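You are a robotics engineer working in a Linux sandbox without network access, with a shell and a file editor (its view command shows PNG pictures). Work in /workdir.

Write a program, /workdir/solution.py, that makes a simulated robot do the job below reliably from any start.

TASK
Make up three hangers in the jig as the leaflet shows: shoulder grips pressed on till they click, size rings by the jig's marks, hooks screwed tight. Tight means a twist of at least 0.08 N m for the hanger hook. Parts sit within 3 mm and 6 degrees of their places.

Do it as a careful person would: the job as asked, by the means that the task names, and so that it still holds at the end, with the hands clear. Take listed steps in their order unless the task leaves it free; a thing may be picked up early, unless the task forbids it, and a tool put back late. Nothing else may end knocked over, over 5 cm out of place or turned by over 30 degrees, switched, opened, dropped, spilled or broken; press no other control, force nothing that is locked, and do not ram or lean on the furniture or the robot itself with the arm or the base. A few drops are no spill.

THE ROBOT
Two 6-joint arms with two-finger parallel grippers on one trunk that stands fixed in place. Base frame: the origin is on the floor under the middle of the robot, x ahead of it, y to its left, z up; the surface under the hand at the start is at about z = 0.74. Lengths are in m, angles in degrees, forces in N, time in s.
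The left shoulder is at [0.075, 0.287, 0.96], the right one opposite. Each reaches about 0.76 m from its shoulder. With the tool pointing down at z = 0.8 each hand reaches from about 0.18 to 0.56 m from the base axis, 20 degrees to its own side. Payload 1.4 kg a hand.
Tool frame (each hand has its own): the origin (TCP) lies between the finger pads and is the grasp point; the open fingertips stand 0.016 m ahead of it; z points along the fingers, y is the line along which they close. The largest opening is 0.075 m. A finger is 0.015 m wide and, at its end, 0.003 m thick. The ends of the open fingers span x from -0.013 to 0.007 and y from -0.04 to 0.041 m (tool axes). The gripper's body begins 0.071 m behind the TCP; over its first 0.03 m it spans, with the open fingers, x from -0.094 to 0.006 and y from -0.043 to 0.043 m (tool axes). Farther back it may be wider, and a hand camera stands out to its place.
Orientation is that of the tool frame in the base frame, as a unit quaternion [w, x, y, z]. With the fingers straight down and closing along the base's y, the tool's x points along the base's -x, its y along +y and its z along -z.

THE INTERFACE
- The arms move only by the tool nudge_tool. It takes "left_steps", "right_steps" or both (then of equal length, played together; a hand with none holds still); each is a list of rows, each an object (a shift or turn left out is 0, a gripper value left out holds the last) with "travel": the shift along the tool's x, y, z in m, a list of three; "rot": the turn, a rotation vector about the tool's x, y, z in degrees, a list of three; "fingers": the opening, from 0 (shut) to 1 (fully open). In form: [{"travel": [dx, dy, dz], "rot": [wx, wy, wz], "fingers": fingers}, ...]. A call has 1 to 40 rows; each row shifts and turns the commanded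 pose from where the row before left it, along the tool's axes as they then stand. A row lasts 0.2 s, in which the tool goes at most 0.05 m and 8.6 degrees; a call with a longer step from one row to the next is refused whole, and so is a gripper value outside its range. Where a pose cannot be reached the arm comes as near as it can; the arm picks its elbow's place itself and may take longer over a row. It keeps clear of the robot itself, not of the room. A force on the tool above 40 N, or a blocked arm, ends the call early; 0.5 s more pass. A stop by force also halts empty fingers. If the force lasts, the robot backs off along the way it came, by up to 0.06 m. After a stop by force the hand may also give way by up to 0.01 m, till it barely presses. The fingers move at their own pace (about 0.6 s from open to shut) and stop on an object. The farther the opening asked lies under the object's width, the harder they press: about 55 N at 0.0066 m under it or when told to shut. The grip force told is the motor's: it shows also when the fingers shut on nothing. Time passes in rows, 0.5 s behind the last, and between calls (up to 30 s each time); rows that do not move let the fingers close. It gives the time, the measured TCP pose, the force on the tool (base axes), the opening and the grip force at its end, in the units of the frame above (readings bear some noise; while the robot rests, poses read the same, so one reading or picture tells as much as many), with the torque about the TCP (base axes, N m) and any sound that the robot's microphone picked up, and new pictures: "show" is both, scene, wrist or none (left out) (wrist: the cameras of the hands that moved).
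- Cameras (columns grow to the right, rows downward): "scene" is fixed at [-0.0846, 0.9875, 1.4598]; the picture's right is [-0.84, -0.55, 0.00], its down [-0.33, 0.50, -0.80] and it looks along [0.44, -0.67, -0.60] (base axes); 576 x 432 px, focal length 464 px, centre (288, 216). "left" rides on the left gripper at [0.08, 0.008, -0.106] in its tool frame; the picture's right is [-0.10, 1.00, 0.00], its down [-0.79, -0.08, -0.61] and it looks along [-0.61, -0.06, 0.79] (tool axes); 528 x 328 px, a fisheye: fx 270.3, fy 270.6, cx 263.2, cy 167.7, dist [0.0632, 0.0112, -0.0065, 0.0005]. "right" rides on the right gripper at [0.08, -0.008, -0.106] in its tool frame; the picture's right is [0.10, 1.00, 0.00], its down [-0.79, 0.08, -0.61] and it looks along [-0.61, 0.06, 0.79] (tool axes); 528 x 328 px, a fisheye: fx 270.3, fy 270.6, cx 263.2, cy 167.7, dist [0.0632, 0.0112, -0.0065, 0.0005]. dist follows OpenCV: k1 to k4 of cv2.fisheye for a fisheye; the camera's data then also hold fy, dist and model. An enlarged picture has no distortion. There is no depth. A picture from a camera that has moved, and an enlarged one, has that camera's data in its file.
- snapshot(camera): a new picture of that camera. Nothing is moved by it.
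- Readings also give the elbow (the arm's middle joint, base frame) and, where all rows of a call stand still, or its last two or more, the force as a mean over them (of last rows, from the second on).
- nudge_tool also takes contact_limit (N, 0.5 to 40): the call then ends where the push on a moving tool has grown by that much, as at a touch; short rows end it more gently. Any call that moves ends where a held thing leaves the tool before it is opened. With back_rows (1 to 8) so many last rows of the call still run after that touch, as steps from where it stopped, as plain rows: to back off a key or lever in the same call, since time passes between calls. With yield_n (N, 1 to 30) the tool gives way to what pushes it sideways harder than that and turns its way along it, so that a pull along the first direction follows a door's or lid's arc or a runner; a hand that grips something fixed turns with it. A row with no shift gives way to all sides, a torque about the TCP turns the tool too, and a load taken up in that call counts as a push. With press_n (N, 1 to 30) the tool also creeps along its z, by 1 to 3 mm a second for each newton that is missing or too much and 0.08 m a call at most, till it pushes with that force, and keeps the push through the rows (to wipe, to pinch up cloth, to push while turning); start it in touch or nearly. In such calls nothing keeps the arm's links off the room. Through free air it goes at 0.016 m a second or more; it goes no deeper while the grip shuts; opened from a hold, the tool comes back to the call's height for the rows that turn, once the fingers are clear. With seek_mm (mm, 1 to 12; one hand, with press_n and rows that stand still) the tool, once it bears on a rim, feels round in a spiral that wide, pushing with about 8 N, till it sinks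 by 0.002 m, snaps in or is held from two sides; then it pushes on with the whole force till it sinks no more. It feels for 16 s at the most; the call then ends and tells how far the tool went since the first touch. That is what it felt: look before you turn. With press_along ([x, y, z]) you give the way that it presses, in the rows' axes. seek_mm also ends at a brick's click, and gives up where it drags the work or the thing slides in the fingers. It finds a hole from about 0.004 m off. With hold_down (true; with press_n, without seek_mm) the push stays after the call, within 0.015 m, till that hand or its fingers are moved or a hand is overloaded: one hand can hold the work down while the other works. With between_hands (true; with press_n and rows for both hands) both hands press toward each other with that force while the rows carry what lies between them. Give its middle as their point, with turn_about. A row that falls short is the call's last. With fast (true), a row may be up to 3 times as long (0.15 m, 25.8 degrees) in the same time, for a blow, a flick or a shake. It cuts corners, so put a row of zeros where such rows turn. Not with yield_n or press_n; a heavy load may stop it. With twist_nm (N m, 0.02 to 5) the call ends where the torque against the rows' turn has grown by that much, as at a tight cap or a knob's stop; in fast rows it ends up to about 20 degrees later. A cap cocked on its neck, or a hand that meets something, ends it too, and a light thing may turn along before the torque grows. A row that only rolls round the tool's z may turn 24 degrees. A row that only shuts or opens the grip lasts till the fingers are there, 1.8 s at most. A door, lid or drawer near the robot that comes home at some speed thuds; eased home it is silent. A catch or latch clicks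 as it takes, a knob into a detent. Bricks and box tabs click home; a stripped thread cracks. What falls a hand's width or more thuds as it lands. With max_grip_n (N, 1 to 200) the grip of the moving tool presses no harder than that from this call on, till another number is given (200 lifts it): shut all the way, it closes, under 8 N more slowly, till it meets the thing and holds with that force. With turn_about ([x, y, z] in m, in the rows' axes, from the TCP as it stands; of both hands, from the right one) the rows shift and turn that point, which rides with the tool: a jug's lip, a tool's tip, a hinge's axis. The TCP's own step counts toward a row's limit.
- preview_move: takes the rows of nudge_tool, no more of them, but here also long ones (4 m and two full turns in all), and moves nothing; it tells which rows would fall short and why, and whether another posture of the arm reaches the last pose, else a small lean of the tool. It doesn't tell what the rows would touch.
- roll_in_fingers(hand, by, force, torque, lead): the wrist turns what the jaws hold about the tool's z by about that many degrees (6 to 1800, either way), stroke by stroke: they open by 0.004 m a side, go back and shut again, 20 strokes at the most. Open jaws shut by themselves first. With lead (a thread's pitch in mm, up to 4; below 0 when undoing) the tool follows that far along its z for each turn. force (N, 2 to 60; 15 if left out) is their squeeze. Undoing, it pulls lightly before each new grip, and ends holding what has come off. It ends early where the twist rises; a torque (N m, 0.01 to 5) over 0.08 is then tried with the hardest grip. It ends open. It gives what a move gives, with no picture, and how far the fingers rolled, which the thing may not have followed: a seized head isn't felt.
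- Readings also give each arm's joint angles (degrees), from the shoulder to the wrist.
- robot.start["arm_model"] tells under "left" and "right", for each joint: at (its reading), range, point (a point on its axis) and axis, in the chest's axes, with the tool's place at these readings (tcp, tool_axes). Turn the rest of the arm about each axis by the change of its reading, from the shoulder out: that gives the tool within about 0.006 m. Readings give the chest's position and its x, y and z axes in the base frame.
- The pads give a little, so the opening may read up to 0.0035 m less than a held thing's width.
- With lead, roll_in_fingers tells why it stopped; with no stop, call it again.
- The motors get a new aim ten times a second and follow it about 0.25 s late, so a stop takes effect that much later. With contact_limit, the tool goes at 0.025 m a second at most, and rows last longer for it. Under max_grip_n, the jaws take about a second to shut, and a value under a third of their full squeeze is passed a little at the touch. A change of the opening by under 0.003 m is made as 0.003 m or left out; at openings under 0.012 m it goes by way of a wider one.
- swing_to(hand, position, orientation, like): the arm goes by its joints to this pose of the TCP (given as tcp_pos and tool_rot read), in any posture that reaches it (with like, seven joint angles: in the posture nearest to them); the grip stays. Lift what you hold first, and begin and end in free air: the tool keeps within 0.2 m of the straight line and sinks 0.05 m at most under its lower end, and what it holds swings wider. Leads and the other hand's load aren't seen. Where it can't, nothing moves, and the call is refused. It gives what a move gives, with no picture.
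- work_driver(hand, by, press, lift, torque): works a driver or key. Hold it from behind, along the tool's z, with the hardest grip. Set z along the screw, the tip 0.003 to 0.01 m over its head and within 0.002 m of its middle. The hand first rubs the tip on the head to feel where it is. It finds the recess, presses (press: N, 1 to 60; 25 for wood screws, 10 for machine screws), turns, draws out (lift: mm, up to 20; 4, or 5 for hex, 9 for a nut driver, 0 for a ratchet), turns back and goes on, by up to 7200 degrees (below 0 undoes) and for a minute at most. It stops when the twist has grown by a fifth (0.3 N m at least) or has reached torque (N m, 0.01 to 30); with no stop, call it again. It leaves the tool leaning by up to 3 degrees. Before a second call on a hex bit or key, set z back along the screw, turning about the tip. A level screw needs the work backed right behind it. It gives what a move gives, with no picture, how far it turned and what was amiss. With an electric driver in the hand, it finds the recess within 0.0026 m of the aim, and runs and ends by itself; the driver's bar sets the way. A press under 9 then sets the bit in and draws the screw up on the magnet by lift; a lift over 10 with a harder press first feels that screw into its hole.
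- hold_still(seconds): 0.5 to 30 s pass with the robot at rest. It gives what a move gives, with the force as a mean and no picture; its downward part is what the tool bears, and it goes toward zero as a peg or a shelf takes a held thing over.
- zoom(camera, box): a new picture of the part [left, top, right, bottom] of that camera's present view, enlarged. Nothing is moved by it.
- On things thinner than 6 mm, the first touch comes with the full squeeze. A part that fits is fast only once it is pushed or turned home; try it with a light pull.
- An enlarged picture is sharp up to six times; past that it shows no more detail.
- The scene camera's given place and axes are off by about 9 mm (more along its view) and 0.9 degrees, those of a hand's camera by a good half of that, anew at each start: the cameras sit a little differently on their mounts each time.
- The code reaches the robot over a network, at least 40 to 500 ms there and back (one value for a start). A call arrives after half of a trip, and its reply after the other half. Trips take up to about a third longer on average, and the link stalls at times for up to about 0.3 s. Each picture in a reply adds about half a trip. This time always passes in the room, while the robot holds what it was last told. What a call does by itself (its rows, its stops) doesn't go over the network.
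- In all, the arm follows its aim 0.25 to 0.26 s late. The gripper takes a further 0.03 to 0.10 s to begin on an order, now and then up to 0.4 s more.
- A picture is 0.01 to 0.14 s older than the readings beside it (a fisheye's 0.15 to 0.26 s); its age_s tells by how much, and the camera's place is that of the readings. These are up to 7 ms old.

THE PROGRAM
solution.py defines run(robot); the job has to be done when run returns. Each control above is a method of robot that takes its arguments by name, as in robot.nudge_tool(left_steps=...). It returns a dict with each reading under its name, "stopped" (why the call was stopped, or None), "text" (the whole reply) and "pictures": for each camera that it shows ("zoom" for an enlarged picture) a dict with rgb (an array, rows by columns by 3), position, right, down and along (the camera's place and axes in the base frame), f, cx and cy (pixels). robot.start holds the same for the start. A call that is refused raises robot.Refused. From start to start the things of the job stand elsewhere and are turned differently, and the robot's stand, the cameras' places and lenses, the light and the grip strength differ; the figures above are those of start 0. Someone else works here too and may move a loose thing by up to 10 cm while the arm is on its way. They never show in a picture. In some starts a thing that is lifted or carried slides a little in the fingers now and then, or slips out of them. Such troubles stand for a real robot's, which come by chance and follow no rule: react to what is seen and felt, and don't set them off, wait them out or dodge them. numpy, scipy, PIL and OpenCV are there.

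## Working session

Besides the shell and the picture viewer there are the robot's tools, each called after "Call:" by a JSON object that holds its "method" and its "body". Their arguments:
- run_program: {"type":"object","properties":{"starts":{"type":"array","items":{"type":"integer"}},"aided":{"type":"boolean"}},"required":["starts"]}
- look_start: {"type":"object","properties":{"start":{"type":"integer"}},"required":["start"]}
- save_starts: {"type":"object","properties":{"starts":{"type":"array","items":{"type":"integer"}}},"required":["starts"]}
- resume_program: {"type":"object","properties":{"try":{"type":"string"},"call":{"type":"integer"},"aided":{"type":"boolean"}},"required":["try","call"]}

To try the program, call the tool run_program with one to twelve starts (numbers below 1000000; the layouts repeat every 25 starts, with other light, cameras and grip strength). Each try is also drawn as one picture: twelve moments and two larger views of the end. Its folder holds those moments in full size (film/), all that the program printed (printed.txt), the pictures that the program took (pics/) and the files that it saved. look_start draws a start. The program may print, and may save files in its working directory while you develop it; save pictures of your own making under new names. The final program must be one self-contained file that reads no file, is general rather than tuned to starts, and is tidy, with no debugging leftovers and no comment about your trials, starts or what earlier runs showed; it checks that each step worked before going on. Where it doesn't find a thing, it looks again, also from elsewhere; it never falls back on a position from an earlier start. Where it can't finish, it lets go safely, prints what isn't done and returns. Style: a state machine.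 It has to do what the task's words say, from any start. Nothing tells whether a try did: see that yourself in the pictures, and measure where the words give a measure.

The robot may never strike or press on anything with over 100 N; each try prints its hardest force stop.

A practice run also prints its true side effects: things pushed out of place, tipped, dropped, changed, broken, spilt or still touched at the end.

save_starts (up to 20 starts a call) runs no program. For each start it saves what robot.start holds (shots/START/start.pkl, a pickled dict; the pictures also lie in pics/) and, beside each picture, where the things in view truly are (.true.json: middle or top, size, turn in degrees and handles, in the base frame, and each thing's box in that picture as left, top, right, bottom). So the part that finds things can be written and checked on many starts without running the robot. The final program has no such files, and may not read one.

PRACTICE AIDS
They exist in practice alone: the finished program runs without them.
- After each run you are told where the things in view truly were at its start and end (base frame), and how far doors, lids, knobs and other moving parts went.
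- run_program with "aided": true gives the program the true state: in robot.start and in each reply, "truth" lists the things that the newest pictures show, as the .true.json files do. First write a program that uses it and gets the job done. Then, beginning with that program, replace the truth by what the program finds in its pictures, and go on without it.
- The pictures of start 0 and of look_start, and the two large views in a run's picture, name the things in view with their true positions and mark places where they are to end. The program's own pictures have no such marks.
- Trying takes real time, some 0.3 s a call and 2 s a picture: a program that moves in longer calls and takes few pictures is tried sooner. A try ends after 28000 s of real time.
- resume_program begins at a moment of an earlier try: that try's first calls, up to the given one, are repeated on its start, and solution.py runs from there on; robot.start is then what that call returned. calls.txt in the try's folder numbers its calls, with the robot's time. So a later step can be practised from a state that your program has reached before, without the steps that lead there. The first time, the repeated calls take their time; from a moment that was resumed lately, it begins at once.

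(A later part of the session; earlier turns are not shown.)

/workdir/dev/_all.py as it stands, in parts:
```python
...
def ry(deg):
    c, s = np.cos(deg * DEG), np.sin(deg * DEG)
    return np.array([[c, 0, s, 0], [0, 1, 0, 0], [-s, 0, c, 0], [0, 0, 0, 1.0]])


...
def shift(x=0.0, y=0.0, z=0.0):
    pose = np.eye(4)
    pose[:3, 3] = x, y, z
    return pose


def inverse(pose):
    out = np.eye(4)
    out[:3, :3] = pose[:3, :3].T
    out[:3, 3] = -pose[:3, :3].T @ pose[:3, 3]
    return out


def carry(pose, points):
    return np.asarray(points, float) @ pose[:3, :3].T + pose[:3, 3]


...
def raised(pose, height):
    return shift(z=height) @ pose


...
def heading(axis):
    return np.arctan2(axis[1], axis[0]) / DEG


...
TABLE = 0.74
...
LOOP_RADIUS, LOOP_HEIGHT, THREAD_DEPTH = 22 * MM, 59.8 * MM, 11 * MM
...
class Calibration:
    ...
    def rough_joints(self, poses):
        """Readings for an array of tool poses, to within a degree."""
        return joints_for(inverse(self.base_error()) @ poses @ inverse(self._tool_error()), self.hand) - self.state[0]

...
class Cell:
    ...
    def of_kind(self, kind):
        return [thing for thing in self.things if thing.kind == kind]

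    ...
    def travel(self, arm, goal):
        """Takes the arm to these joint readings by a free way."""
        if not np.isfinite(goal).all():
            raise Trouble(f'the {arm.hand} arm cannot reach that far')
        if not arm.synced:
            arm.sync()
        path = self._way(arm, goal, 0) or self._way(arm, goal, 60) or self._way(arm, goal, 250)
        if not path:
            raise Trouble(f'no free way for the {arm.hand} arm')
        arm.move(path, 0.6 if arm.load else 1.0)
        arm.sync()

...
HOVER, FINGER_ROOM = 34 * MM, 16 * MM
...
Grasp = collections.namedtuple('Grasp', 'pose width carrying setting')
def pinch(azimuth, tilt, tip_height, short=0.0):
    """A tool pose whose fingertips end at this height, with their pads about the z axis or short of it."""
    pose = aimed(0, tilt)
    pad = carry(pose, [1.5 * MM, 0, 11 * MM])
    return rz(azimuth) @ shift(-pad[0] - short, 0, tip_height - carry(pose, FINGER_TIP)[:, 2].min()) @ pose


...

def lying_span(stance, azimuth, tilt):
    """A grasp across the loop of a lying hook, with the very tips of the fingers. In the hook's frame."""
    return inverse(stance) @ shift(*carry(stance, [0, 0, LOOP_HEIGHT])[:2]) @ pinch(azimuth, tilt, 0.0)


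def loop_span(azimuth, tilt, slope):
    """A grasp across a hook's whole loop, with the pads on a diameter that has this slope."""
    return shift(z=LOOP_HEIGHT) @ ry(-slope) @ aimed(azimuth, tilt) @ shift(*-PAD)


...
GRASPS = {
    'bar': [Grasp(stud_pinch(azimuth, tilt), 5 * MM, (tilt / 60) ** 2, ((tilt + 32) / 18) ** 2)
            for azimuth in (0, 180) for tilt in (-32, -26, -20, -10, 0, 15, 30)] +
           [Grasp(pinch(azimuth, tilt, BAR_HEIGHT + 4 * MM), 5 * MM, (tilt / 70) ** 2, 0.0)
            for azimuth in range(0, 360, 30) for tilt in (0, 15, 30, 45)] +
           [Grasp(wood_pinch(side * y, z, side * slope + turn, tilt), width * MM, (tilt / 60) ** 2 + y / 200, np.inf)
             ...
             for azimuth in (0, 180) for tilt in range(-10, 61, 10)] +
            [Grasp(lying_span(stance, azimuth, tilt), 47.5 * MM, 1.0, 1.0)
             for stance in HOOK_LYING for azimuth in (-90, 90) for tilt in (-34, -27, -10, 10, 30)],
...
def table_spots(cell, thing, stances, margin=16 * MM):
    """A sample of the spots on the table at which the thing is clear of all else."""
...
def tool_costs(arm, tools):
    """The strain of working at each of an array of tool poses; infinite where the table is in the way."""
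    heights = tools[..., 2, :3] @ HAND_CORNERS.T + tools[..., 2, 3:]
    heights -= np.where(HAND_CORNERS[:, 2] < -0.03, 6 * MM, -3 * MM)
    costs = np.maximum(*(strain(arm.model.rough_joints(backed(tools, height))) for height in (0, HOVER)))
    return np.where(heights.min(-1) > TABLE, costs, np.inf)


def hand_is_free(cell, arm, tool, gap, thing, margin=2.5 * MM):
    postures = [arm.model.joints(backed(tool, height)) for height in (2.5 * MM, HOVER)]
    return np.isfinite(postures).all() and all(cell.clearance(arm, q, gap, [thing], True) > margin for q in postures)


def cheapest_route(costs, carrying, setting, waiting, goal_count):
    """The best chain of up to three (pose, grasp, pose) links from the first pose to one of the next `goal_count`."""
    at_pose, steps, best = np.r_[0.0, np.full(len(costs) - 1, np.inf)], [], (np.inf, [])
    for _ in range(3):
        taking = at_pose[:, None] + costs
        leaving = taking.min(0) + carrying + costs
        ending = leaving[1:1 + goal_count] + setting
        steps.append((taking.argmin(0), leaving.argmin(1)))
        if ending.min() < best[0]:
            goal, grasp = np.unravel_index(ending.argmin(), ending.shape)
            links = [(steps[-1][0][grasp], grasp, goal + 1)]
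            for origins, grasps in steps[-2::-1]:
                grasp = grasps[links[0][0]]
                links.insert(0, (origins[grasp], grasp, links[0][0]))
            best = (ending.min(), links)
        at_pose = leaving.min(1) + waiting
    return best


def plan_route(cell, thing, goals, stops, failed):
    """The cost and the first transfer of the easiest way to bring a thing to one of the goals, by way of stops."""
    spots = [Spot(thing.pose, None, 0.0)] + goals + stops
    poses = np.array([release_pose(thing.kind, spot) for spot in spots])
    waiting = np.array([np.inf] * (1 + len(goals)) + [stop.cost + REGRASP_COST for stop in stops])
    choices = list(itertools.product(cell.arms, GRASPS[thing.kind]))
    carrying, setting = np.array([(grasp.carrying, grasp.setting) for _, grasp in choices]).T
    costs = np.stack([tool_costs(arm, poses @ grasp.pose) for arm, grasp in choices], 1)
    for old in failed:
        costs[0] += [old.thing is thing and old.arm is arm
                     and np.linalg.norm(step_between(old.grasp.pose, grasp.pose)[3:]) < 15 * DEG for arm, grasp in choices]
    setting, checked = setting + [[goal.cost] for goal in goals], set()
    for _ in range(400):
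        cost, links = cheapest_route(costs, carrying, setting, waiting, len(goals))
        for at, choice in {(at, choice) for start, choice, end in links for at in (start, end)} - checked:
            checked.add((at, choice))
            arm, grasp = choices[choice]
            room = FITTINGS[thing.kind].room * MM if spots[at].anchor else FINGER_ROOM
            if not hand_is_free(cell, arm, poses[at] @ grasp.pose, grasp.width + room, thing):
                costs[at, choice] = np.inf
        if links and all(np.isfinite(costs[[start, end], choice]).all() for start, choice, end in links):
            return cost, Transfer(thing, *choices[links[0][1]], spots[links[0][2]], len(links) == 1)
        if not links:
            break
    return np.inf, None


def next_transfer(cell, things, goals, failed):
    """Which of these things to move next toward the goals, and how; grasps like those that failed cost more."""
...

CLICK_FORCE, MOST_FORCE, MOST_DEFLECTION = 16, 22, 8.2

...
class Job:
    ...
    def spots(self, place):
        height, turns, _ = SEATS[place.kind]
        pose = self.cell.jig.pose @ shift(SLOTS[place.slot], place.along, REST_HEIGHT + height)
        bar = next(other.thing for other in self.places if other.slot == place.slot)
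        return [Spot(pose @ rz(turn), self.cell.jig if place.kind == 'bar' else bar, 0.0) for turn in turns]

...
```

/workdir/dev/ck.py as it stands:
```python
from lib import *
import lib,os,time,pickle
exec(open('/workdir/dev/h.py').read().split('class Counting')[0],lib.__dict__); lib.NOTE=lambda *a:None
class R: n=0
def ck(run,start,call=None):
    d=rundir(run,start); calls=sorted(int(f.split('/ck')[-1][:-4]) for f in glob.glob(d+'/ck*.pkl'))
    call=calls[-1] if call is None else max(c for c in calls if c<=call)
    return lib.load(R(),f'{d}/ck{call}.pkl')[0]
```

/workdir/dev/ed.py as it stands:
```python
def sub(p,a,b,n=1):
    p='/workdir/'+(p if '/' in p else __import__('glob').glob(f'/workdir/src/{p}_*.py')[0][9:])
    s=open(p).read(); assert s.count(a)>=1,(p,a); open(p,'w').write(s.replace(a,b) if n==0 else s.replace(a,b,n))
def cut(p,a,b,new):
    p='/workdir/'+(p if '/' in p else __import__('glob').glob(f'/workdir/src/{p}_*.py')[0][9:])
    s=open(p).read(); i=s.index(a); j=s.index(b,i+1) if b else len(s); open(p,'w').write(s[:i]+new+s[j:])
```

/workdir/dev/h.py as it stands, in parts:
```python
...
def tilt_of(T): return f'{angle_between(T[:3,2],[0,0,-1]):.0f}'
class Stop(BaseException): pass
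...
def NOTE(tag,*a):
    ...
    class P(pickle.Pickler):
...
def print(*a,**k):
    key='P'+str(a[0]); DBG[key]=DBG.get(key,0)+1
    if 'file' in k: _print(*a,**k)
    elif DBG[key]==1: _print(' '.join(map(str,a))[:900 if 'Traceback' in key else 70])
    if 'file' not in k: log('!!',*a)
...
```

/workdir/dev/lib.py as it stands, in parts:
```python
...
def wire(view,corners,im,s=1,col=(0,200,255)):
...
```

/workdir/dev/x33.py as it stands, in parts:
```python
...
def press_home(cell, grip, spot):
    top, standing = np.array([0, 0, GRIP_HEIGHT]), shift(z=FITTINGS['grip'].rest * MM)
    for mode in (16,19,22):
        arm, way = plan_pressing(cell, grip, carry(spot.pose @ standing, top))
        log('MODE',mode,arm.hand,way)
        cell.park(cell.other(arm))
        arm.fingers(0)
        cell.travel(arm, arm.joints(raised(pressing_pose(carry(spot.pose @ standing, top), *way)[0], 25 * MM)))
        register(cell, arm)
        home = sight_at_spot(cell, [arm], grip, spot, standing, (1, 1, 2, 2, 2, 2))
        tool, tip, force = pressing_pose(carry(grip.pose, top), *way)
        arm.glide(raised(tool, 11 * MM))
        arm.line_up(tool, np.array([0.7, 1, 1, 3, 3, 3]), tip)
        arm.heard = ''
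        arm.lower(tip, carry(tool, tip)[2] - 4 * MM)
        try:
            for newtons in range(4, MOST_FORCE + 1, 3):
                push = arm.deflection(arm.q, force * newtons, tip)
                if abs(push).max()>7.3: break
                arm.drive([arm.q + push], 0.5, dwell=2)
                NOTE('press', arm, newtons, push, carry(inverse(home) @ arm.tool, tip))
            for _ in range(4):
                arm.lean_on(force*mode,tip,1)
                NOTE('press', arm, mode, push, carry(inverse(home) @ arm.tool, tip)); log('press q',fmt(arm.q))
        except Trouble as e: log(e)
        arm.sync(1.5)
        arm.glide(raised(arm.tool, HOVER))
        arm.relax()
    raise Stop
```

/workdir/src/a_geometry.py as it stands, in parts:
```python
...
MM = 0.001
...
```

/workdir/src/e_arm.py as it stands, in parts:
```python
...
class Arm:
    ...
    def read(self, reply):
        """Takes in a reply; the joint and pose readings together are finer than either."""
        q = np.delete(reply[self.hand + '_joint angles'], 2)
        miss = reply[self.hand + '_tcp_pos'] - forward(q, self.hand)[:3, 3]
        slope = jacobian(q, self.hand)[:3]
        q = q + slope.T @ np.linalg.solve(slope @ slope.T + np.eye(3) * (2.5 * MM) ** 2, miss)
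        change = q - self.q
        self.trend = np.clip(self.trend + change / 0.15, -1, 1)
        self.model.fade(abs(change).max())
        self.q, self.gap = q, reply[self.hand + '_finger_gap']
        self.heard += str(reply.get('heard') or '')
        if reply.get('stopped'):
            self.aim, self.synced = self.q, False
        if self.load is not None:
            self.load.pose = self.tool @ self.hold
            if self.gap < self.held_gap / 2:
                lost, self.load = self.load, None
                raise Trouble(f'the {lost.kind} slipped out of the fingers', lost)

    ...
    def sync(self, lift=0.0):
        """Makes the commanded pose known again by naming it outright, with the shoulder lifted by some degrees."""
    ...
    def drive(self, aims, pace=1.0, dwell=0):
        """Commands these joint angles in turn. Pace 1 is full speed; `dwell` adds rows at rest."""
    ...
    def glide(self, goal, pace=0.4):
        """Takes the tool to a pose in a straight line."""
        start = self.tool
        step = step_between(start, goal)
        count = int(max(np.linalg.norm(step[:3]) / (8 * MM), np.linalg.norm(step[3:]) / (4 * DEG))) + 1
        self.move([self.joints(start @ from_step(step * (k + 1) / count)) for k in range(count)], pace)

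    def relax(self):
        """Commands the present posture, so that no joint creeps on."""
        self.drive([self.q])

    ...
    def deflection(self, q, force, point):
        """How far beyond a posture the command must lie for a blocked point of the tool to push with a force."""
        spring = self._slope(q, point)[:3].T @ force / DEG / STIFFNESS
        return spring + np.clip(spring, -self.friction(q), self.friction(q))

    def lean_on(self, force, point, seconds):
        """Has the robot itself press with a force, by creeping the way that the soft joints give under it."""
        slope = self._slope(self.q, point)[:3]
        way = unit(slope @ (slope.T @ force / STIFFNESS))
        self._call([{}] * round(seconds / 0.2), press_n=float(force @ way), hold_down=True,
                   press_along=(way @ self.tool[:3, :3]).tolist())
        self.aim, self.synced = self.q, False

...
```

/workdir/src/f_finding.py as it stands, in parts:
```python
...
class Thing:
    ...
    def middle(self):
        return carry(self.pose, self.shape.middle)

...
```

```bash
cd /workdir && grep -v '^  o\|want' runs/035_start26/log.txt | grep -B1 'MODE\|press\|HEARD\|STOP' | grep -v '^--\|press [47] \|press 10' | cut -c1-220 | grep -v 'c 53[89]\|c 540'
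```

```text
FASTEN call 526 cpu 0 [the right grip of the far hanger] 
MODE 16 right (np.float64(20.23699480606383), 40, 0.3)
   c 541 r aim 19.4 71.1 54.3 28.3 89.5 1.4 | lag 0.1 6.8 3.4 6.0 0.6 -0.2 | F -4.0 -1.0 15.1 | []
  press 13 6.9 -3.0 -1.4 10.3 
   c 542 r aim 19.4 71.1 54.3 28.3 89.5 1.4 | lag 0.1 6.7 3.3 6.2 0.6 -0.2 | F -1.3 0.0 16.6 | ['heard: snap']
  HEARD snap call 542
  TEXT 542 heard: snap | q 19 64 51 22 89 2
  press 16 8.1 -2.8 -1.5 9.5 snap
press q 19.3 64.4 51.0 22.1 88.9 1.6
   c 543 r aim 19.3 64.4 51.0 22.1 88.9 1.6 | lag -0.0 -0.0 -0.0 0.1 0.0 -0.0 | F -2.1 -1.0 16.1 | []
  press 16 8.1 -2.6 -1.4 9.5 snap
press q 19.3 64.4 51.0 22.0 88.9 1.6
   c 544 r aim 19.3 64.4 51.0 22.0 88.9 1.6 | lag -0.0 -0.0 0.0 0.0 0.0 -0.0 | F -1.7 -0.7 16.0 | []
  press 16 8.1 -2.5 -1.4 9.5 snap
press q 19.3 64.4 51.0 22.0 88.9 1.6
   c 545 r aim 19.3 64.4 51.0 22.0 88.9 1.6 | lag -0.1 -0.0 -0.0 -0.1 -0.1 -0.0 | F -5.6 -2.6 15.9 | []
  press 16 8.1 -3.0 -1.2 9.4 snap
press q 19.4 64.4 51.0 22.1 89.0 1.6
   c 548 r aim 19.3 62.0 47.3 27.8 88.9 1.6 | lag 0.0 -0.2 0.2 -0.2 -0.0 0.0 | F 3.5 1.6 0.0 | []
MODE 19 right (np.float64(20.23699480606383), 40, 0.3)
   c 560 r aim 19.2 67.0 52.2 25.1 89.1 1.5 | lag -0.1 2.9 1.6 2.5 0.1 -0.1 | F 0.9 -0.4 7.0 | []
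   c 561 r aim 19.3 68.5 52.9 26.2 89.3 1.5 | lag 0.0 4.3 2.2 3.7 0.3 -0.1 | F -1.9 -1.0 10.0 | []
   c 562 r aim 19.3 69.8 53.6 27.2 89.4 1.5 | lag -0.0 5.4 3.0 4.7 0.4 -0.1 | F -0.6 0.1 15.0 | []
   c 563 r aim 19.3 71.3 54.1 28.4 89.5 1.4 | lag 0.0 7.0 3.1 6.3 0.4 -0.2 | F -1.1 -0.5 17.5 | []
  press 13 6.9 -3.3 -2.2 9.1 
   c 564 r aim 19.3 71.3 54.1 28.4 89.5 1.4 | lag 0.0 7.3 2.2 7.0 0.5 -0.2 | F -3.7 -1.6 16.5 | []
  press 19 8.1 -3.6 -2.4 8.3 
press q 19.3 64.0 51.8 21.3 89.0 1.6
   c 565 r aim 19.3 64.0 51.8 21.3 89.0 1.6 | lag -0.0 0.4 -1.0 0.8 -0.1 -0.0 | F -0.9 -0.2 17.7 | []
  press 19 8.1 -3.5 -2.4 8.1 
press q 19.3 63.6 52.8 20.4 89.1 1.6
   c 566 r aim 19.3 63.6 52.8 20.4 89.1 1.6 | lag 0.0 0.3 -0.8 0.7 -0.0 0.0 | F -2.0 -0.3 18.6 | []
  press 19 8.1 -3.5 -2.3 8.0 
press q 19.3 63.3 53.6 19.7 89.1 1.6
   c 567 r aim 19.3 63.3 53.6 19.7 89.1 1.6 | lag 0.0 0.2 -0.5 0.5 -0.0 0.0 | F -2.3 -1.0 18.8 | []
  press 19 8.1 -3.6 -2.5 7.7 
press q 19.3 63.1 54.1 19.2 89.1 1.6
   c 570 r aim 19.3 60.4 51.0 24.5 89.0 1.6 | lag 0.0 -0.2 0.1 -0.3 -0.0 0.0 | F 2.4 0.8 -0.4 | []
MODE 22 right (np.float64(20.23699480606383), 40, 0.3)
   c 580 r aim 19.4 67.2 51.7 25.3 89.0 1.7 | lag 0.1 2.9 1.5 2.4 0.1 -0.1 | F -4.9 -1.8 5.2 | []
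   c 581 r aim 19.3 68.7 52.5 26.4 89.2 1.7 | lag 0.0 4.2 2.5 3.5 0.3 -0.1 | F 0.4 -0.1 9.0 | []
   c 582 r aim 19.4 70.2 52.9 27.6 89.3 1.6 | lag 0.1 5.5 2.9 4.8 0.4 -0.1 | F -0.1 -0.2 14.0 | []
   c 583 r aim 19.3 71.6 53.6 28.7 89.5 1.5 | lag -0.1 6.8 3.6 6.0 0.5 -0.2 | F -0.4 0.0 18.1 | []
  press 13 6.9 -2.7 -1.5 8.7 
   c 584 r aim 19.3 71.6 53.6 28.7 89.5 1.5 | lag -0.1 7.7 1.4 7.9 0.5 -0.2 | F -2.2 -0.6 18.3 | []
  press 22 8.1 -3.1 -1.8 7.6 
press q 19.4 63.9 52.2 20.8 89.0 1.7
   c 585 r aim 19.4 63.9 52.2 20.8 89.0 1.7 | lag -0.0 0.8 -2.2 2.0 0.0 -0.0 | F -1.8 -0.9 20.1 | []
  press 22 8.1 -3.4 -1.8 7.2 
press q 19.4 63.1 54.4 18.8 89.0 1.7
   c 586 r aim 19.4 63.1 54.4 18.8 89.0 1.7 | lag -0.0 1.0 -2.4 2.3 0.0 -0.1 | F -3.0 -1.4 19.6 | []
  press 22 8.1 -3.6 -1.7 6.7 
press q 19.4 62.1 56.8 16.5 89.0 1.8
   c 587 r aim 19.4 62.1 56.8 16.5 89.0 1.8 | lag 0.0 0.7 -1.9 1.8 -0.0 0.0 | F -3.0 -1.5 20.8 | []
  press 22 8.1 -3.8 -1.7 6.3 
press q 19.4 61.4 58.7 14.7 89.0 1.8
```

```bash
cd /workdir/dev && python3 - <<'E'
from ed import *
sub('i',"16, 22, 8.2","16, 22, 7.3")
cut('i',"    for newtons in range(4, MOST_FORCE","    if not arm.synced:","""    with contextlib.suppress(Trouble):
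        for newtons in range(4, MOST_FORCE + 1, 3):
            push = arm.deflection(arm.q, force * newtons, tip)
            if arm.heard or abs(push).max() > MOST_DEFLECTION:
                break
            arm.drive([arm.q + push], 0.5, dwell=2)
            NOTE('press', arm, newtons, push, carry(inverse(home) @ arm.tool, tip))
        for _ in range(3):
            if not arm.heard:
                arm.lean_on(force * MOST_FORCE, tip, 1.6)
                NOTE('press', arm, 0, push, carry(inverse(home) @ arm.tool, tip))
""")
sub('i',"""    if not arm.synced:
        arm.sync(1.5)
    arm.glide(raised(arm.tool, HOVER))""","""    if arm.synced:
        arm.relax()
    else:
        arm.sync(1.5)
    arm.glide(raised(arm.tool, HOVER))""")
E
cd ..; for f in runs/0{25,26,27,28,29,30}_start*/log.txt; do n=$(grep -c '^  gap' $f); s=$(awk '/^  gap/{k++} /^PICK/{p=$0} /slipped out|did not get|does not sit|not where it was/{printf " [%d:%s]",k,$0}' $f | sed 's/!! //g; s/DELIVER: the //g; s/PICK: the //g; s/ of the fingers//g'); echo "$(echo $f | cut -d/ -f2) picks $n $s"; done
```

```text
025_start0 picks 22  [15:grip does not sit well in the fingers]
025_start1 picks 1  [1:bar does not sit well in the fingers] [1:bar does not sit well in the fingers] [1:bar does not sit well in the fingers] [1:bar does not sit well in the fingers] [1:bar does not sit well in the fingers] [1:bar does not sit well in the fingers] [1:bar does not sit well in the fingers] [1:GIVE_UP: the bar does not sit well in the fingers]
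025_start7 picks 21 
026_start0 picks 0 
027_start0 picks 0 
028_start26 picks 6 
028_start27 picks 15  [6:grip is not where it was] [15:grip slipped out]
028_start28 picks 7 
028_start29 picks 10 
028_start30 picks 7 
028_start31 picks 7 
028_start33 picks 18 
028_start34 picks 6 
028_start35 picks 10  [1:fingers did not get the bar]
028_start36 picks 6  [0:bar is not where it was]
029_start26 picks 18  [6:grip is not where it was]
029_start27 picks 21  [3:bar slipped out]
029_start28 picks 16 
029_start29 picks 18  [14:ring is not where it was]
029_start30 picks 20 
029_start31 picks 20 
029_start34 picks 11 
029_start35 picks 17  [17:hook slipped out]
029_start36 picks 16 
030_start0 picks 19  [10:grip is not where it was]
030_start26 picks 8 
030_start28 picks 19  [0:MESS trouble the grip is not where it was] [5:bar slipped out]
030_start29 picks 1 
030_start30 picks 20 
030_start31 picks 21  [20:fingers did not get the hook]
030_start33 picks 2 
030_start34 picks 12  [2:bar slipped out] [6:bar slipped out]
030_start35 picks 18 
030_start36 picks 17 
```

```bash
cd /workdir/dev && grep -n "HOOK_LYING\|BAR_LYING =" ../src/*.py | head; sed -n 1,123p ../src/f_finding.py; cat > t102.py <<'E'
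from ck import *
for s in (0,28):
    job=ck(30,s); cell=job.cell
    loose=[t for t in cell.of_kind('hook') if all(o.thing is not t for o in job.places)]
    print(s,job.place,[(t.middle.round(3),t.pose[2,:3].round(2)) for t in loose],cell.jig.pose[:2,3])
    t0=time.time()
    try:
        for k in range(4):
            t=lib.next_transfer(cell,loose,job.spots(job.place),[])
            print(t.arm.hand,t.grasp.width,lib.tilt_of(t.thing.pose@t.grasp.pose),lib.tilt_of(t.spot.pose@t.grasp.pose),t.spot.pose[:3,3],t.spot.pose[2,:3],t.final,time.time()-t0)
            t.thing.pose=t.spot.pose
            if t.final: break
    except lib.Trouble as e: print(e,time.time()-t0)
E
python3 t102.py
```

```text
../src/f_finding.py:13:UPRIGHT, BAR_LYING = np.eye(4), shift(0.0495, 0, 0.006) @ ry(-90)
../src/f_finding.py:14:HOOK_LYING = [resting(HOOK, rx(94) @ rz(turn)) for turn in (0, 180)]
../src/f_finding.py:22:         'hook': Kind(HOOK, ['brass'], 0.065, 0.55, [*HOOK_LYING, UPRIGHT], 0.005, range(0, 360, 8))}
../src/g_cell.py:287:        return [place @ rz(turn) @ stance for turn in turns[:3] for stance in HOOK_LYING]
../src/h_planning.py:78:             for stance in HOOK_LYING for azimuth in (-90, 90) for tilt in (-34, -27, -10, 10, 30)],


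# ---------------------------------------------------------------- finding things on the table

def resting(shape, turn):
    """The pose, turned like this one, in which a shape touches the level 0 with its middle over the origin."""
    return shift(*-carry(turn, shape.middle)[:2], -carry(turn, shape.corners)[:, 2].min()) @ turn


# A kind's shape and colours, the radius of a close look at it, and the support that a fit needs. Then the
# stances in which it may rest on the table and, for the first of these, the height of its top and the turns that differ.
Kind = collections.namedtuple('Kind', 'shape colours radius support stances top turns')
UPRIGHT, BAR_LYING = np.eye(4), shift(0.0495, 0, 0.006) @ ry(-90)
HOOK_LYING = [resting(HOOK, rx(94) @ rz(turn)) for turn in (0, 180)]
RING_TUMBLED = [resting(RING, ry(90))]
GRIP_TUMBLED = [resting(GRIP, turn) for turn in (ry(90), ry(180), rx(90), ry(-90), rx(-90))]
KINDS = {'jig': Kind(JIG, ['pale'], 0.2, 0.76, [UPRIGHT], 0.02, range(-12, 13, 4)),
         'holder': Kind(HOLDER, ['pale'], 0.12, 0.62, [UPRIGHT], 0.011, range(0, 180, 5)),
         'bar': Kind(BAR, ['brown'], 0.1, 0.65, [BAR_LYING, BAR_LYING @ rz(180), UPRIGHT], 0.009, range(0, 360, 4)),
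         'ring': Kind(RING, ['yellow', 'green', 'red'], 0.045, 0.58, [UPRIGHT, *RING_TUMBLED], 0.009, [0]),
         'grip': Kind(GRIP, ['pale'], 0.045, 0.62, [UPRIGHT, *GRIP_TUMBLED], 0.012, range(0, 180, 15)),
         'hook': Kind(HOOK, ['brass'], 0.065, 0.55, [*HOOK_LYING, UPRIGHT], 0.005, range(0, 360, 8))}
CELL = 3 * MM


class Thing:
    """A thing and where it is taken to be."""

    def __init__(self, kind, pose, colour=None):
        self.kind, self.shape, self.pose = kind, KINDS[kind].shape, pose
        self.colour, self.least_support = colour or KINDS[kind].colours[0], KINDS[kind].support

    @property
    def middle(self):
        return carry(self.pose, self.shape.middle)

    @property
    def stance(self):
        """The way of resting on the table that is nearest to how the thing is turned."""
        return max(KINDS[self.kind].stances, key=lambda stance: stance[2, :3] @ self.pose[2, :3])

    def doubt(self, slide, turn):
        """Covariance, in the thing's axes, of a slide (mm) and a turn (degrees) on what it rests on."""
        lean = 1.5 if self.kind == 'hook' else 0.4
        return spread([slide, slide, 0.4, lean, lean, turn], inverse(self.pose) @ shift(*self.pose[:3, 3]))

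    def slide_to(self, pose):
        """Takes on just that part of a new pose that is a slide and a turn on a level."""
        self.pose = rz(heading(pose[:3, :3] @ self.pose[0, :3])) @ self.pose
        self.pose[:2, 3] += (carry(pose, self.shape.middle) - self.middle)[:2]


def covered(view, screens):
    """The pixels that these placed shapes cover."""
    mask = np.zeros(view.rgb.shape[:2], np.uint8)
    for shape, pose in screens:
        for solid in shape.solids:
            corners = carry(inverse(view.pose) @ pose, solid.corners[::len(solid.corners) // 24 + 1])
            points = np.vstack([(corners + corner) / 2 for corner in corners])
            pixels = view.pixels(points[points[:, 2] > 0.01]).clip(-3000, 3000).astype(np.int32)
            if len(pixels):
                cv2.fillConvexPoly(mask, cv2.convexHull(pixels), 1)
    return cv2.dilate(mask, np.ones((5, 5))) > 0


def table_tone(view, screens):
    """The logarithms of the red, green and blue of the bare table in a picture."""
    rows, columns = np.nonzero(~covered(view, screens))
    rows, columns = rows[::7], columns[::7]
    x, y = view.on_level(np.c_[columns, rows], TABLE)[:, :2].T
    pixels = np.log(view.smooth[rows, columns][(x > 0.25) & (x < 0.75) & (abs(y) < 0.8)] + 6)
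    pixels = pixels[pixels[:, 1] > np.percentile(pixels[:, 1], 80) - 0.4]
    warmth = pixels[:, 0] - pixels[:, 2]
    return np.median(pixels[abs(warmth - np.percentile(warmth, 75)) < 0.05], axis=0)


@functools.lru_cache(maxsize=None)
def footprint(kind, turn):
    """A thing seen from above, as a filter that scores 1 for a perfect match."""
    shape, pose = KINDS[kind].shape, rz(turn) @ KINDS[kind].stances[0]
    half = int(shape.radius / CELL) + 8
    inside = np.zeros((2 * half + 1, 2 * half + 1), np.uint8)
    for solid in shape.solids:
        cells = carry(pose, solid.corners)[:, 1::-1] / CELL + half
        cv2.fillConvexPoly(inside, cv2.convexHull((cells * 16).astype(np.int32)), 1, shift=4)
    border = cv2.dilate(inside, np.ones((11, 11))) - cv2.dilate(inside, np.ones((3, 3)))
    return (inside / inside.sum() - border / border.sum()).astype(np.float32)


def level_grid(low, high, z, step=CELL):
    """Points between two corners on a level, as an array of rows and columns."""
    return np.stack(np.meshgrid(*(np.arange(a, b, step) for a, b in zip(low, high)), [z], indexing='ij'), -1)[:, :, 0]


def resting_guesses(view, screens, kind, low, high, most):
    """What looks like this kind of thing on the table between two corners, the likeliest first."""
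    shape, colours, _, _, stances, top, turns = KINDS[kind]
    grid = level_grid(low - shape.radius - 0.02, high + shape.radius + 0.02, TABLE + top)
    pixels, guesses = view.project(grid), []
    seen = view.inside(pixels) & (view.sample(pixels, covered(view, screens).astype(np.float32)) < 0.5)
    allowed = ((grid[..., :2] >= low) & (grid[..., :2] <= high)).all(-1)
    for colour in colours:
        level = np.where(seen, view.shows(colour, pixels) - 0.5, 0).astype(np.float32)
        best, turned = np.zeros(level.shape), np.zeros(level.shape)
        for turn in turns:
            score = cv2.filter2D(level, -1, footprint(kind, turn), borderType=cv2.BORDER_CONSTANT) * allowed
            best, turned = np.maximum(best, score), np.where(score > best, turn, turned)
        for _ in range(most):
            cell = np.unravel_index(best.argmax(), best.shape)
            if best[cell] < 0.4:
                break
            pose = shift(*grid[cell][:2], TABLE) @ rz(turned[cell]) @ stances[0]
            guesses.append((best[cell], Thing(kind, pose, colour)))
            best[np.linalg.norm(grid - grid[cell], axis=2) < min(shape.radius, 0.04) + 0.004] = 0
    return [thing for _, thing in sorted(guesses, key=lambda guess: -guess[0])]


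def mark_patches(view, screens, jig):
    """Per ring colour: the places across the jig, on a millimetre grid, at which its plate shows that colour."""
    grid = level_grid((-0.1, -0.065), (0.1, 0.065), PLATE_HEIGHT + 0.3 * MM, MM).reshape(-1, 3)
    grid = grid[unhidden(view, carry(jig.pose, grid), screens, 0.0)]
    pixels = view.project(carry(jig.pose, grid))[None]
    return {colour: grid[view.shows(colour, pixels)[0], 0] for colour in KINDS['ring'].colours} if len(grid) else {}
0 the hook of the near hanger [(array([0.52, 0.72, 0.74]), array([ 0.  , -1.  , -0.07]))] [0.43 0.21]
no arm can bring a hook to its place 0.6712169647216797
28 the hook of the near hanger [(array([ 0.61, -0.31,  0.74]), array([ 0.  ,  1.  , -0.07]))] [0.41 0.23]
no arm can bring a hook to its place 0.5747067928314209
```

```bash
cd /workdir/dev && cat > t103.py <<'E'
from ck import *
for s in (0,28):
    job=ck(30,s); cell=job.cell
    h=[t for t in cell.of_kind('hook') if all(o.thing is not t for o in job.places)][0]
    print(s,h.pose.round(3))
    for k,g in enumerate(lib.GRASPS['hook']):
        tool=h.pose@g.pose
        for arm in cell.arms:
            c=lib.tool_costs(arm,tool)
            if k>=len(lib.GRASPS['hook'])-20 and float(lib.tilt_of(tool))<60 or np.isfinite(c):
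                hc=(carry(tool,lib.HAND_CORNERS)[:,2].min()-TABLE)/MM
                print(k,arm.hand,lib.tilt_of(tool),round(float(c),2),'low',round(hc,1),arm.model.rough_joints(tool).round(0),np.isfinite(c) and lib.hand_is_free(cell,arm,tool,g.width+.016,h))
E
python3 t103.py; grep -n "def aimed" -A8 ../src/a_geometry.py
```

```text
0 [[ 0.28  0.07 -0.96  0.56]
 [ 0.96 -0.02  0.28  0.71]
 [ 0.   -1.   -0.07  0.75]
 [ 0.    0.    0.    1.  ]]
74 left 34 inf low 0.0 [nan nan nan nan nan nan] False
74 right 34 inf low 0.0 [nan nan nan nan nan nan] False
75 left 27 inf low 0.0 [nan nan nan nan nan nan] False
75 right 27 inf low 0.0 [nan nan nan nan nan nan] False
76 left 10 inf low 0.0 [nan nan nan nan nan nan] False
76 right 10 inf low 0.0 [nan nan nan nan nan nan] False
77 left 10 inf low -0.0 [nan nan nan nan nan nan] False
77 right 10 inf low -0.0 [nan nan nan nan nan nan] False
78 left 30 inf low -0.0 [nan nan nan nan nan nan] False
78 right 30 inf low -0.0 [nan nan nan nan nan nan] False
79 left 34 inf low 0.0 [nan nan nan nan nan nan] False
79 right 34 inf low 0.0 [nan nan nan nan nan nan] False
80 left 27 inf low 0.0 [nan nan nan nan nan nan] False
80 right 27 inf low 0.0 [nan nan nan nan nan nan] False
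81 left 10 inf low 0.0 [nan nan nan nan nan nan] False
81 right 10 inf low 0.0 [nan nan nan nan nan nan] False
82 left 10 inf low -0.0 [nan nan nan nan nan nan] False
82 right 10 inf low -0.0 [nan nan nan nan nan nan] False
83 left 30 inf low -0.0 [nan nan nan nan nan nan] False
83 right 30 inf low -0.0 [nan nan nan nan nan nan] False
28 [[ 0.98  0.01  0.19  0.6 ]
 [ 0.19 -0.07 -0.98 -0.27]
 [ 0.    1.   -0.07  0.75]
 [ 0.    0.    0.    1.  ]]
64 left 34 inf low 0.0 [nan nan nan nan nan nan] False
64 right 34 inf low 0.0 [nan nan nan nan nan nan] False
65 left 27 inf low 0.0 [nan nan nan nan nan nan] False
65 right 27 inf low 0.0 [nan nan nan nan nan nan] False
66 left 10 inf low 0.0 [nan nan nan nan nan nan] False
66 right 10 inf low 0.0 [nan nan nan nan nan nan] False
67 left 10 inf low -0.0 [nan nan nan nan nan nan] False
67 right 10 inf low -0.0 [nan nan nan nan nan nan] False
68 left 30 inf low -0.0 [nan nan nan nan nan nan] False
68 right 30 inf low -0.0 [nan nan nan nan nan nan] False
69 left 34 inf low 0.0 [nan nan nan nan nan nan] False
69 right 34 inf low 0.0 [nan nan nan nan nan nan] False
70 left 27 inf low 0.0 [nan nan nan nan nan nan] False
70 right 27 inf low 0.0 [nan nan nan nan nan nan] False
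71 left 10 inf low 0.0 [nan nan nan nan nan nan] False
71 right 10 inf low 0.0 [nan nan nan nan nan nan] False
72 left 10 inf low -0.0 [nan nan nan nan nan nan] False
72 right 10 inf low -0.0 [nan nan nan nan nan nan] False
73 left 30 inf low -0.0 [nan nan nan nan nan nan] False
73 right 30 inf low -0.0 [nan nan nan nan nan nan] False
85:def aimed(azimuth, tilt):
86-    """Tool axes: fingers down, then leaning out toward the azimuth with the camera trailing."""
87-    return rz(azimuth) @ ry(180 - tilt)
88-
89-
90-def heading(axis):
91-    return np.arctan2(axis[1], axis[0]) / DEG
92-
93-
```

```bash
cd /workdir/dev && python3 - <<'E'
from ed import *
cut('h',"def lying_span(","def loop_span(",'''def lying_pinch(stance, angle, radius, turn, tilt):
    """A grasp of a lying hook with the very tips of the fingers, along the loop's radius that has this angle.

    About the loop's middle it spans the whole loop; out at the loop's radius it pinches the wire. In the hook's frame.
    """
    along = ry(-angle)[:3, 0]
    middle = carry(stance, [0, 0, LOOP_HEIGHT] + along * radius)
    return inverse(stance) @ shift(*middle[:2]) @ pinch(heading(stance[:3, :3] @ along) + turn, tilt, 0.0)


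''')
cut('h',"            [Grasp(lying_span(","}\n","""            [Grasp(lying_pinch(stance, angle, 0.0, turn, tilt), 47.5 * MM, 1.0, 1.0)
             for stance in HOOK_LYING for turn in (-90, 90) for angle in (0, 25) for tilt in (-34, -27, -10, 10, 30)] +
            [Grasp(lying_pinch(stance, angle, LOOP_RADIUS, turn, tilt), 3.5 * MM, 1.5, np.inf)
             for stance in HOOK_LYING for turn in (-90, 90) for angle in range(60, 181, 30) for tilt in (0, 20, 40)],
""")
E
cat > t104.py <<'E'
from ck import *
from multiprocessing import Pool
def one(a):
    (run,s,call),seed=a
    job=ck(run,s,call); cell=job.cell; rng=np.random.default_rng(seed)
    h=[t for t in cell.of_kind('hook') if all(o.thing is not t for o in job.places)][0]
    if seed:
        spots=lib.table_spots(cell,h,[(st,0) for st in lib.HOOK_LYING],0.004); h.pose=spots[rng.integers(len(spots))].pose
    txt=f'{s} {h.middle[:2].round(2)} '; t0=time.time()
    try:
        for k in range(5):
            t=lib.next_transfer(cell,[h],job.spots(job.place),[])
            txt+=f'{t.arm.hand[0]}{t.grasp.width*1000:.0f} {lib.tilt_of(t.thing.pose@t.grasp.pose)}>{lib.tilt_of(t.spot.pose@t.grasp.pose)} {"F" if t.final else "P" if t.spot.anchor else "U" if t.spot.pose[2,2]>.9 else "L"}{t.spot.pose[:2,3].round(2)} | '
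            h.pose=t.spot.pose
            if t.final: break
    except lib.Trouble as e: txt+=str(e)
    return txt+f' {time.time()-t0:.0f}s'
with Pool(2) as P:
    for t in P.imap(one,[((30,s,None),k) for s in (0,28) for k in range(10)]): print(t)
E
python3 t104.py
```

```text
0 [0.52 0.72] l4 40>93 P[ 0.47 -0.23] | r48 41>41 F[0.36 0.21] |  2s
0 [ 0.24 -0.14] l4 40>74 P[ 0.4  -0.23] | r48 48>48 F[0.36 0.21] |  2s
0 [0.5  0.69] l48 30>64 F[0.36 0.21] |  1s
0 [0.26 0.7 ] l48 27>70 P[ 0.4  -0.23] | l48 44>44 F[0.36 0.21] |  1s
0 [0.33 0.75] l4 40>93 P[ 0.47 -0.23] | r48 41>41 F[0.36 0.21] |  1s
0 [ 0.36 -0.15] r48 10>85 F[0.36 0.21] |  1s
0 [0.22 0.19] l48 34>63 F[0.36 0.21] |  1s
0 [0.5  0.66] l48 30>64 F[0.36 0.21] |  1s
0 [0.29 0.57] l48 34>60 F[0.36 0.21] |  1s
0 [ 0.6 -0.1] r4 40>40 L[ 0.39 -0.09] | r48 27>70 F[0.36 0.21] |  2s
28 [ 0.61 -0.31] r4 40>74 P[ 0.55 -0.19] | r48 40>40 F[0.34 0.22] |  1s
28 [ 0.29 -0.14] r48 10>84 F[0.34 0.22] |  1s
28 [0.46 0.77] no arm can bring a hook to its place 1s
28 [0.5  0.56] l4 40>93 P[ 0.55 -0.19] | r48 41>41 F[0.34 0.22] |  1s
28 [0.25 0.36] l48 10>10 L[ 0.24 -0.05] | r48 10>85 F[0.34 0.22] |  3s
28 [ 0.35 -0.17] r48 27>70 F[0.34 0.22] |  1s
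28 [0.27 0.46] l48 30>67 F[0.34 0.22] |  1s
28 [ 0.51 -0.31] r48 10>85 F[0.34 0.22] |  1s
28 [ 0.31 -0.11] r48 34>63 F[0.34 0.22] |  1s
28 [0.47 0.56] l48 30>30 L[ 0.29 -0.08] | r48 10>84 F[0.34 0.22] |  2s
```

```bash
cd /workdir/dev && python3 - <<'E'
from ed import *
sub('h',"47.5 * MM, 1.0, 1.0)\n             for stance in HOOK_LYING for turn","47.5 * MM, 1.0, ((34 - abs(tilt)) / 15) ** 2)\n             for stance in HOOK_LYING for turn")
sub('h',"def cheapest_route(costs, carrying, setting, waiting, goal_count):\n    \"\"\"The best chain of up to three (pose, grasp, pose) links from the first pose to one of the next `goal_count`.\"\"\"",
"def cheapest_route(costs, carrying, waiting, goal_count):\n    \"\"\"The best chain of up to three (pose, grasp, pose) links from the first pose to one of the next `goal_count`.\"\"\"")
sub('h',"ending = leaving[1:1 + goal_count] + setting","ending = leaving[1:1 + goal_count]")
sub('h',"    setting, checked = setting + [[goal.cost] for goal in goals], set()\n","    costs += np.where([[spot.anchor is not None] for spot in spots], setting, 0)\n    checked = set()\n")
sub('h',"cheapest_route(costs, carrying, setting, waiting, len(goals))","cheapest_route(costs, carrying, waiting, len(goals))")
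E
python3 t104.py; cd ..; grep -v '^  TEXT' runs/030_start33/log.txt | awk '/MESS at/{f=1} f' | cut -c1-140 | head -70
```

```text
0 [0.52 0.72] l4 40>40 L[ 0.27 -0.3 ] | r48 34>63 F[0.36 0.21] |  2s
0 [ 0.24 -0.14] r48 27>27 L[ 0.31 -0.25] | r48 34>60 F[0.36 0.21] |  2s
0 [0.5  0.69] l48 30>64 F[0.36 0.21] |  1s
0 [0.26 0.7 ] l48 27>70 F[0.36 0.21] |  2s
0 [0.33 0.75] l48 30>30 L[ 0.25 -0.02] | r48 34>63 F[0.36 0.21] |  1s
0 [ 0.36 -0.15] l48 30>67 F[0.36 0.21] |  0s
0 [0.22 0.19] l48 34>63 F[0.36 0.21] |  0s
0 [0.5  0.66] l48 30>64 F[0.36 0.21] |  0s
0 [0.29 0.57] l48 34>60 F[0.36 0.21] |  0s
0 [ 0.6 -0.1] r4 40>40 L[ 0.3  -0.04] | r48 34>63 F[0.36 0.21] |  1s
28 [ 0.61 -0.31] r4 40>40 L[ 0.24 -0.04] | r48 34>63 F[0.34 0.22] |  2s
28 [ 0.29 -0.14] l48 30>64 F[0.34 0.22] |  0s
28 [0.46 0.77] no arm can bring a hook to its place 1s
28 [0.5  0.56] l4 40>40 L[ 0.33 -0.3 ] | r48 34>60 F[0.34 0.22] |  1s
28 [0.25 0.36] l48 10>10 L[ 0.23 -0.08] | r48 34>60 F[0.34 0.22] |  2s
28 [ 0.35 -0.17] r48 27>70 F[0.34 0.22] |  0s
28 [0.27 0.46] l48 30>67 F[0.34 0.22] |  0s
28 [ 0.51 -0.31] r48 27>70 F[0.34 0.22] |  0s
28 [ 0.31 -0.11] r48 34>63 F[0.34 0.22] |  0s
28 [0.47 0.56] l48 30>30 L[ 0.29 -0.08] | r48 34>60 F[0.34 0.22] |  1s
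MESS at 0.319 0.817 0.796
MESS done
SURVEY call 176 cpu 86 [the bar of the far hanger] 
  o125 c179 l jig 0.00/4/0.00/0 BAD | 0.0 0.0 0.0 0.0 0.0 0.0
  o126 c183 l grip 0.12/249/0.93/1 BAD | -0.0 -0.7 -0.5 -0.1 0.3 3.9
  o127 c183 l grip 0.08/243/0.98/4 BAD | -4.4 8.8 1.1 0.1 0.2 -3.7
  o128 c183 l grip 0.30/253/0.89/11 BAD | 1.7 -3.8 -0.2 -0.0 1.3 -1.3
  o129 c183 l grip 0.08/245/0.98/4 BAD | -5.6 7.9 0.7 0.1 0.0 -0.7
  o130 c183 l grip 0.13/254/0.91/1 BAD | 1.6 -4.3 -0.0 0.0 0.0 -5.9
  o131 c183 l grip 0.08/243/0.98/3 BAD | -7.4 4.7 0.1 0.0 0.0 1.3
  o132 c183 l grip 0.08/253/0.96/3 BAD | -2.7 8.1 -0.8 -0.1 -0.1 -0.1
  o133 c183 l grip 0.10/242/0.98/1 BAD | -5.1 0.4 0.1 -0.0 0.1 -5.0
  o134 c183 l grip 0.06/249/0.98/2 BAD | -5.3 -4.4 -0.6 -0.1 -0.0 2.3
  o135 c183 l grip 0.24/241/0.98/6 BAD | -3.5 8.2 0.6 0.0 0.7 -1.7
  o136 c183 l grip 0.10/244/0.98/3 BAD | -6.2 5.6 -0.2 -0.1 0.3 2.1
  o137 c183 l grip 0.12/245/0.98/0 BAD | -2.8 -0.0 0.1 -0.0 0.1 6.1
  o138 c183 l grip 0.16/336/0.91/2 BAD | 3.9 -6.8 -0.5 -0.0 -0.0 2.4
  o139 c183 l grip 0.09/404/0.96/0 BAD | -0.0 -0.8 0.3 0.0 0.1 1.3
  o140 c183 l grip 0.14/404/0.96/4 BAD | 3.0 5.8 1.2 0.1 0.5 6.1
  o141 c183 l grip 0.07/337/0.98/2 BAD | -1.6 4.7 1.7 0.2 -0.1 -1.4
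  o142 c183 l grip 0.07/397/0.98/2 BAD | -4.3 4.7 0.8 -0.1 -0.0 -1.2
  o143 c183 l grip 0.09/402/0.98/0 BAD | 0.9 -0.5 0.8 0.0 0.0 3.6
  o144 c183 l grip 0.37/291/0.89/30 BAD | 4.4 -11.7 -1.3 -0.2 2.1 -1.3
  o145 c183 l grip 0.26/401/0.93/4 BAD | 1.9 -5.6 -1.1 -0.1 0.6 -1.4
  o146 c183 l grip 0.10/406/0.98/2 BAD | 0.0 1.2 0.4 0.1 0.5 -2.0
  o147 c183 l grip 0.07/339/0.98/8 BAD | -3.4 14.0 0.5 0.1 0.1 2.9
  o148 c183 l grip 0.06/401/0.98/2 BAD | -6.1 -1.8 1.3 0.1 -0.1 1.7
  o149 c183 l grip 0.08/357/0.98/1 BAD | 0.2 -0.7 -1.1 -0.1 -0.2 -2.3
  o150 c183 l grip 0.11/297/0.98/5 BAD | 0.6 -9.6 -0.7 -0.2 0.4 0.0
  o151 c183 l grip 0.06/382/0.93/0 BAD | 0.3 -0.7 0.7 0.1 0.0 1.5
  o152 c183 l grip 0.16/420/0.84/2 BAD | 4.1 -5.7 -0.5 -0.1 0.1 -3.2
  o153 c183 l grip 0.05/339/0.98/2 BAD | -6.7 2.8 0.9 0.1 0.1 -0.5
  o154 c183 l grip 0.06/377/0.98/2 BAD | -6.7 -2.7 0.6 -0.1 -0.1 1.7
  o155 c183 l grip 0.09/354/0.98/1 BAD | 1.6 1.9 0.7 -0.1 0.3 -2.0
  o156 c183 l grip 0.04/267/0.93/1 BAD | -0.0 0.0 -0.6 -0.1 -0.3 -0.1
  o157 c183 l grip 0.05/406/0.98/2 BAD | -4.7 2.5 1.6 0.2 -0.0 1.1
  o158 c183 l grip 0.11/407/0.93/0 BAD | 1.6 1.2 -0.1 -0.1 0.1 -2.5
  o159 c183 l grip 0.09/313/0.98/2 BAD | -4.7 -4.8 0.4 0.0 0.4 -1.4
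  o160 c183 l grip 0.07/386/0.98/3 BAD | -5.6 6.1 -0.1 0.0 -0.1 -0.5
  o161 c183 l grip 0.09/380/0.98/4 BAD | 2.4 7.4 1.9 0.1 -0.1 0.5
  o162 c183 l grip 0.04/261/0.91/0 BAD | -0.1 0.1 -0.4 -0.1 -0.2 0.0
  o163 c183 l grip 0.06/404/0.98/2 BAD | -6.2 1.6 0.3 0.1 -0.1 3.0
  o164 c183 l grip 0.10/404/0.93/2 BAD | 1.6 2.1 1.3 0.3 -0.2 -3.6
  o165 c183 l grip 0.16/339/0.98/11 BAD | -3.6 3.0 0.4 -0.2 1.4 -1.9
  o166 c183 l grip 0.13/401/0.98/3 BAD | -3.5 4.9 0.2 0.0 0.5 -1.2
  o167 c183 l grip 0.15/299/0.84/5 BAD | 6.5 -7.4 -0.4 -0.1 0.5 -1.4
  o168 c183 l grip 0.10/238/0.98/1 BAD | -3.5 -2.8 -0.6 -0.0 -0.2 1.9
  o169 c183 l grip 0.07/397/0.98/2 BAD | -5.3 -0.8 1.1 0.2 0.3 1.4
  o170 c183 l grip 0.12/371/0.93/3 BAD | 3.0 4.9 0.8 -0.0 0.5 1.2
  o171 c183 l grip 0.11/339/0.98/2 BAD | -3.2 5.0 0.8 0.1 0.1 2.5
  o172 c183 l grip 0.09/403/0.98/1 BAD | -4.9 1.0 -0.6 -0.2 0.0 1.2
  o173 c183 l grip 0.12/298/0.98/6 BAD | 2.6 -10.8 -0.0 -0.2 -0.4 5.7
  o174 c183 l grip 0.13/252/0.98/3 BAD | -3.5 5.5 1.0 -0.2 0.2 5.1
  o175 c183 l grip 0.10/403/0.98/2 BAD | -4.9 -2.0 -0.3 0.0 0.5 2.5
  o176 c183 l grip 0.14/358/0.91/2 BAD | 5.2 -3.6 0.8 0.0 0.0 3.8
  o177 c183 l grip 0.07/337/0.98/1 BAD | -4.5 -2.2 -0.3 0.1 -0.0 0.4
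  o178 c183 l grip 0.07/397/0.98/2 BAD | -5.3 -0.8 1.2 0.2 0.3 1.4
  o179 c183 l grip 0.11/256/0.98/3 BAD | 1.2 -8.5 0.2 -0.1 -0.3 0.8
  o180 c183 l grip 0.21/248/0.98/11 BAD | -3.6 -3.7 -0.8 -0.2 1.3 -0.4
  o181 c183 l grip 0.14/400/0.98/1 BAD | -3.7 0.9 0.0 0.0 0.2 -2.7
  o182 c183 l grip 0.17/355/0.87/9 BAD | 5.2 -8.6 -1.6 -0.2 0.8 -1.4
  o183 c183 l grip 0.07/337/0.98/2 BAD | -4.0 6.4 0.3 0.0 0.0 -1.7
  o184 c183 l grip 0.06/404/0.98/2 BAD | -6.3 1.8 0.2 0.0 -0.2 3.2
  o185 c183 l grip 0.12/263/0.98/3 BAD | -0.2 6.4 1.0 -0.1 0.4 1.1
  o186 c183 l grip 0.12/243/0.98/3 BAD | -3.7 7.8 -0.1 -0.0 0.2 -3.2
  o187 c183 l grip 0.07/386/0.98/3 BAD | -5.6 6.1 -0.0 0.0 -0.2 -0.4
  o188 c183 l grip 0.07/337/0.98/2 BAD | 0.7 -1.1 1.6 0.2 -0.2 0.1
  o189 c183 l grip 0.07/303/0.98/3 BAD | -2.2 -8.6 -1.0 -0.2 -0.0 -0.4
  o190 c183 l grip 0.06/406/0.98/3 BAD | -5.8 5.1 -0.8 -0.0 -0.1 0.6
  o191 c183 l grip 0.10/261/0.98/1 BAD | -0.2 0.3 -0.2 -0.1 0.3 1.7
```

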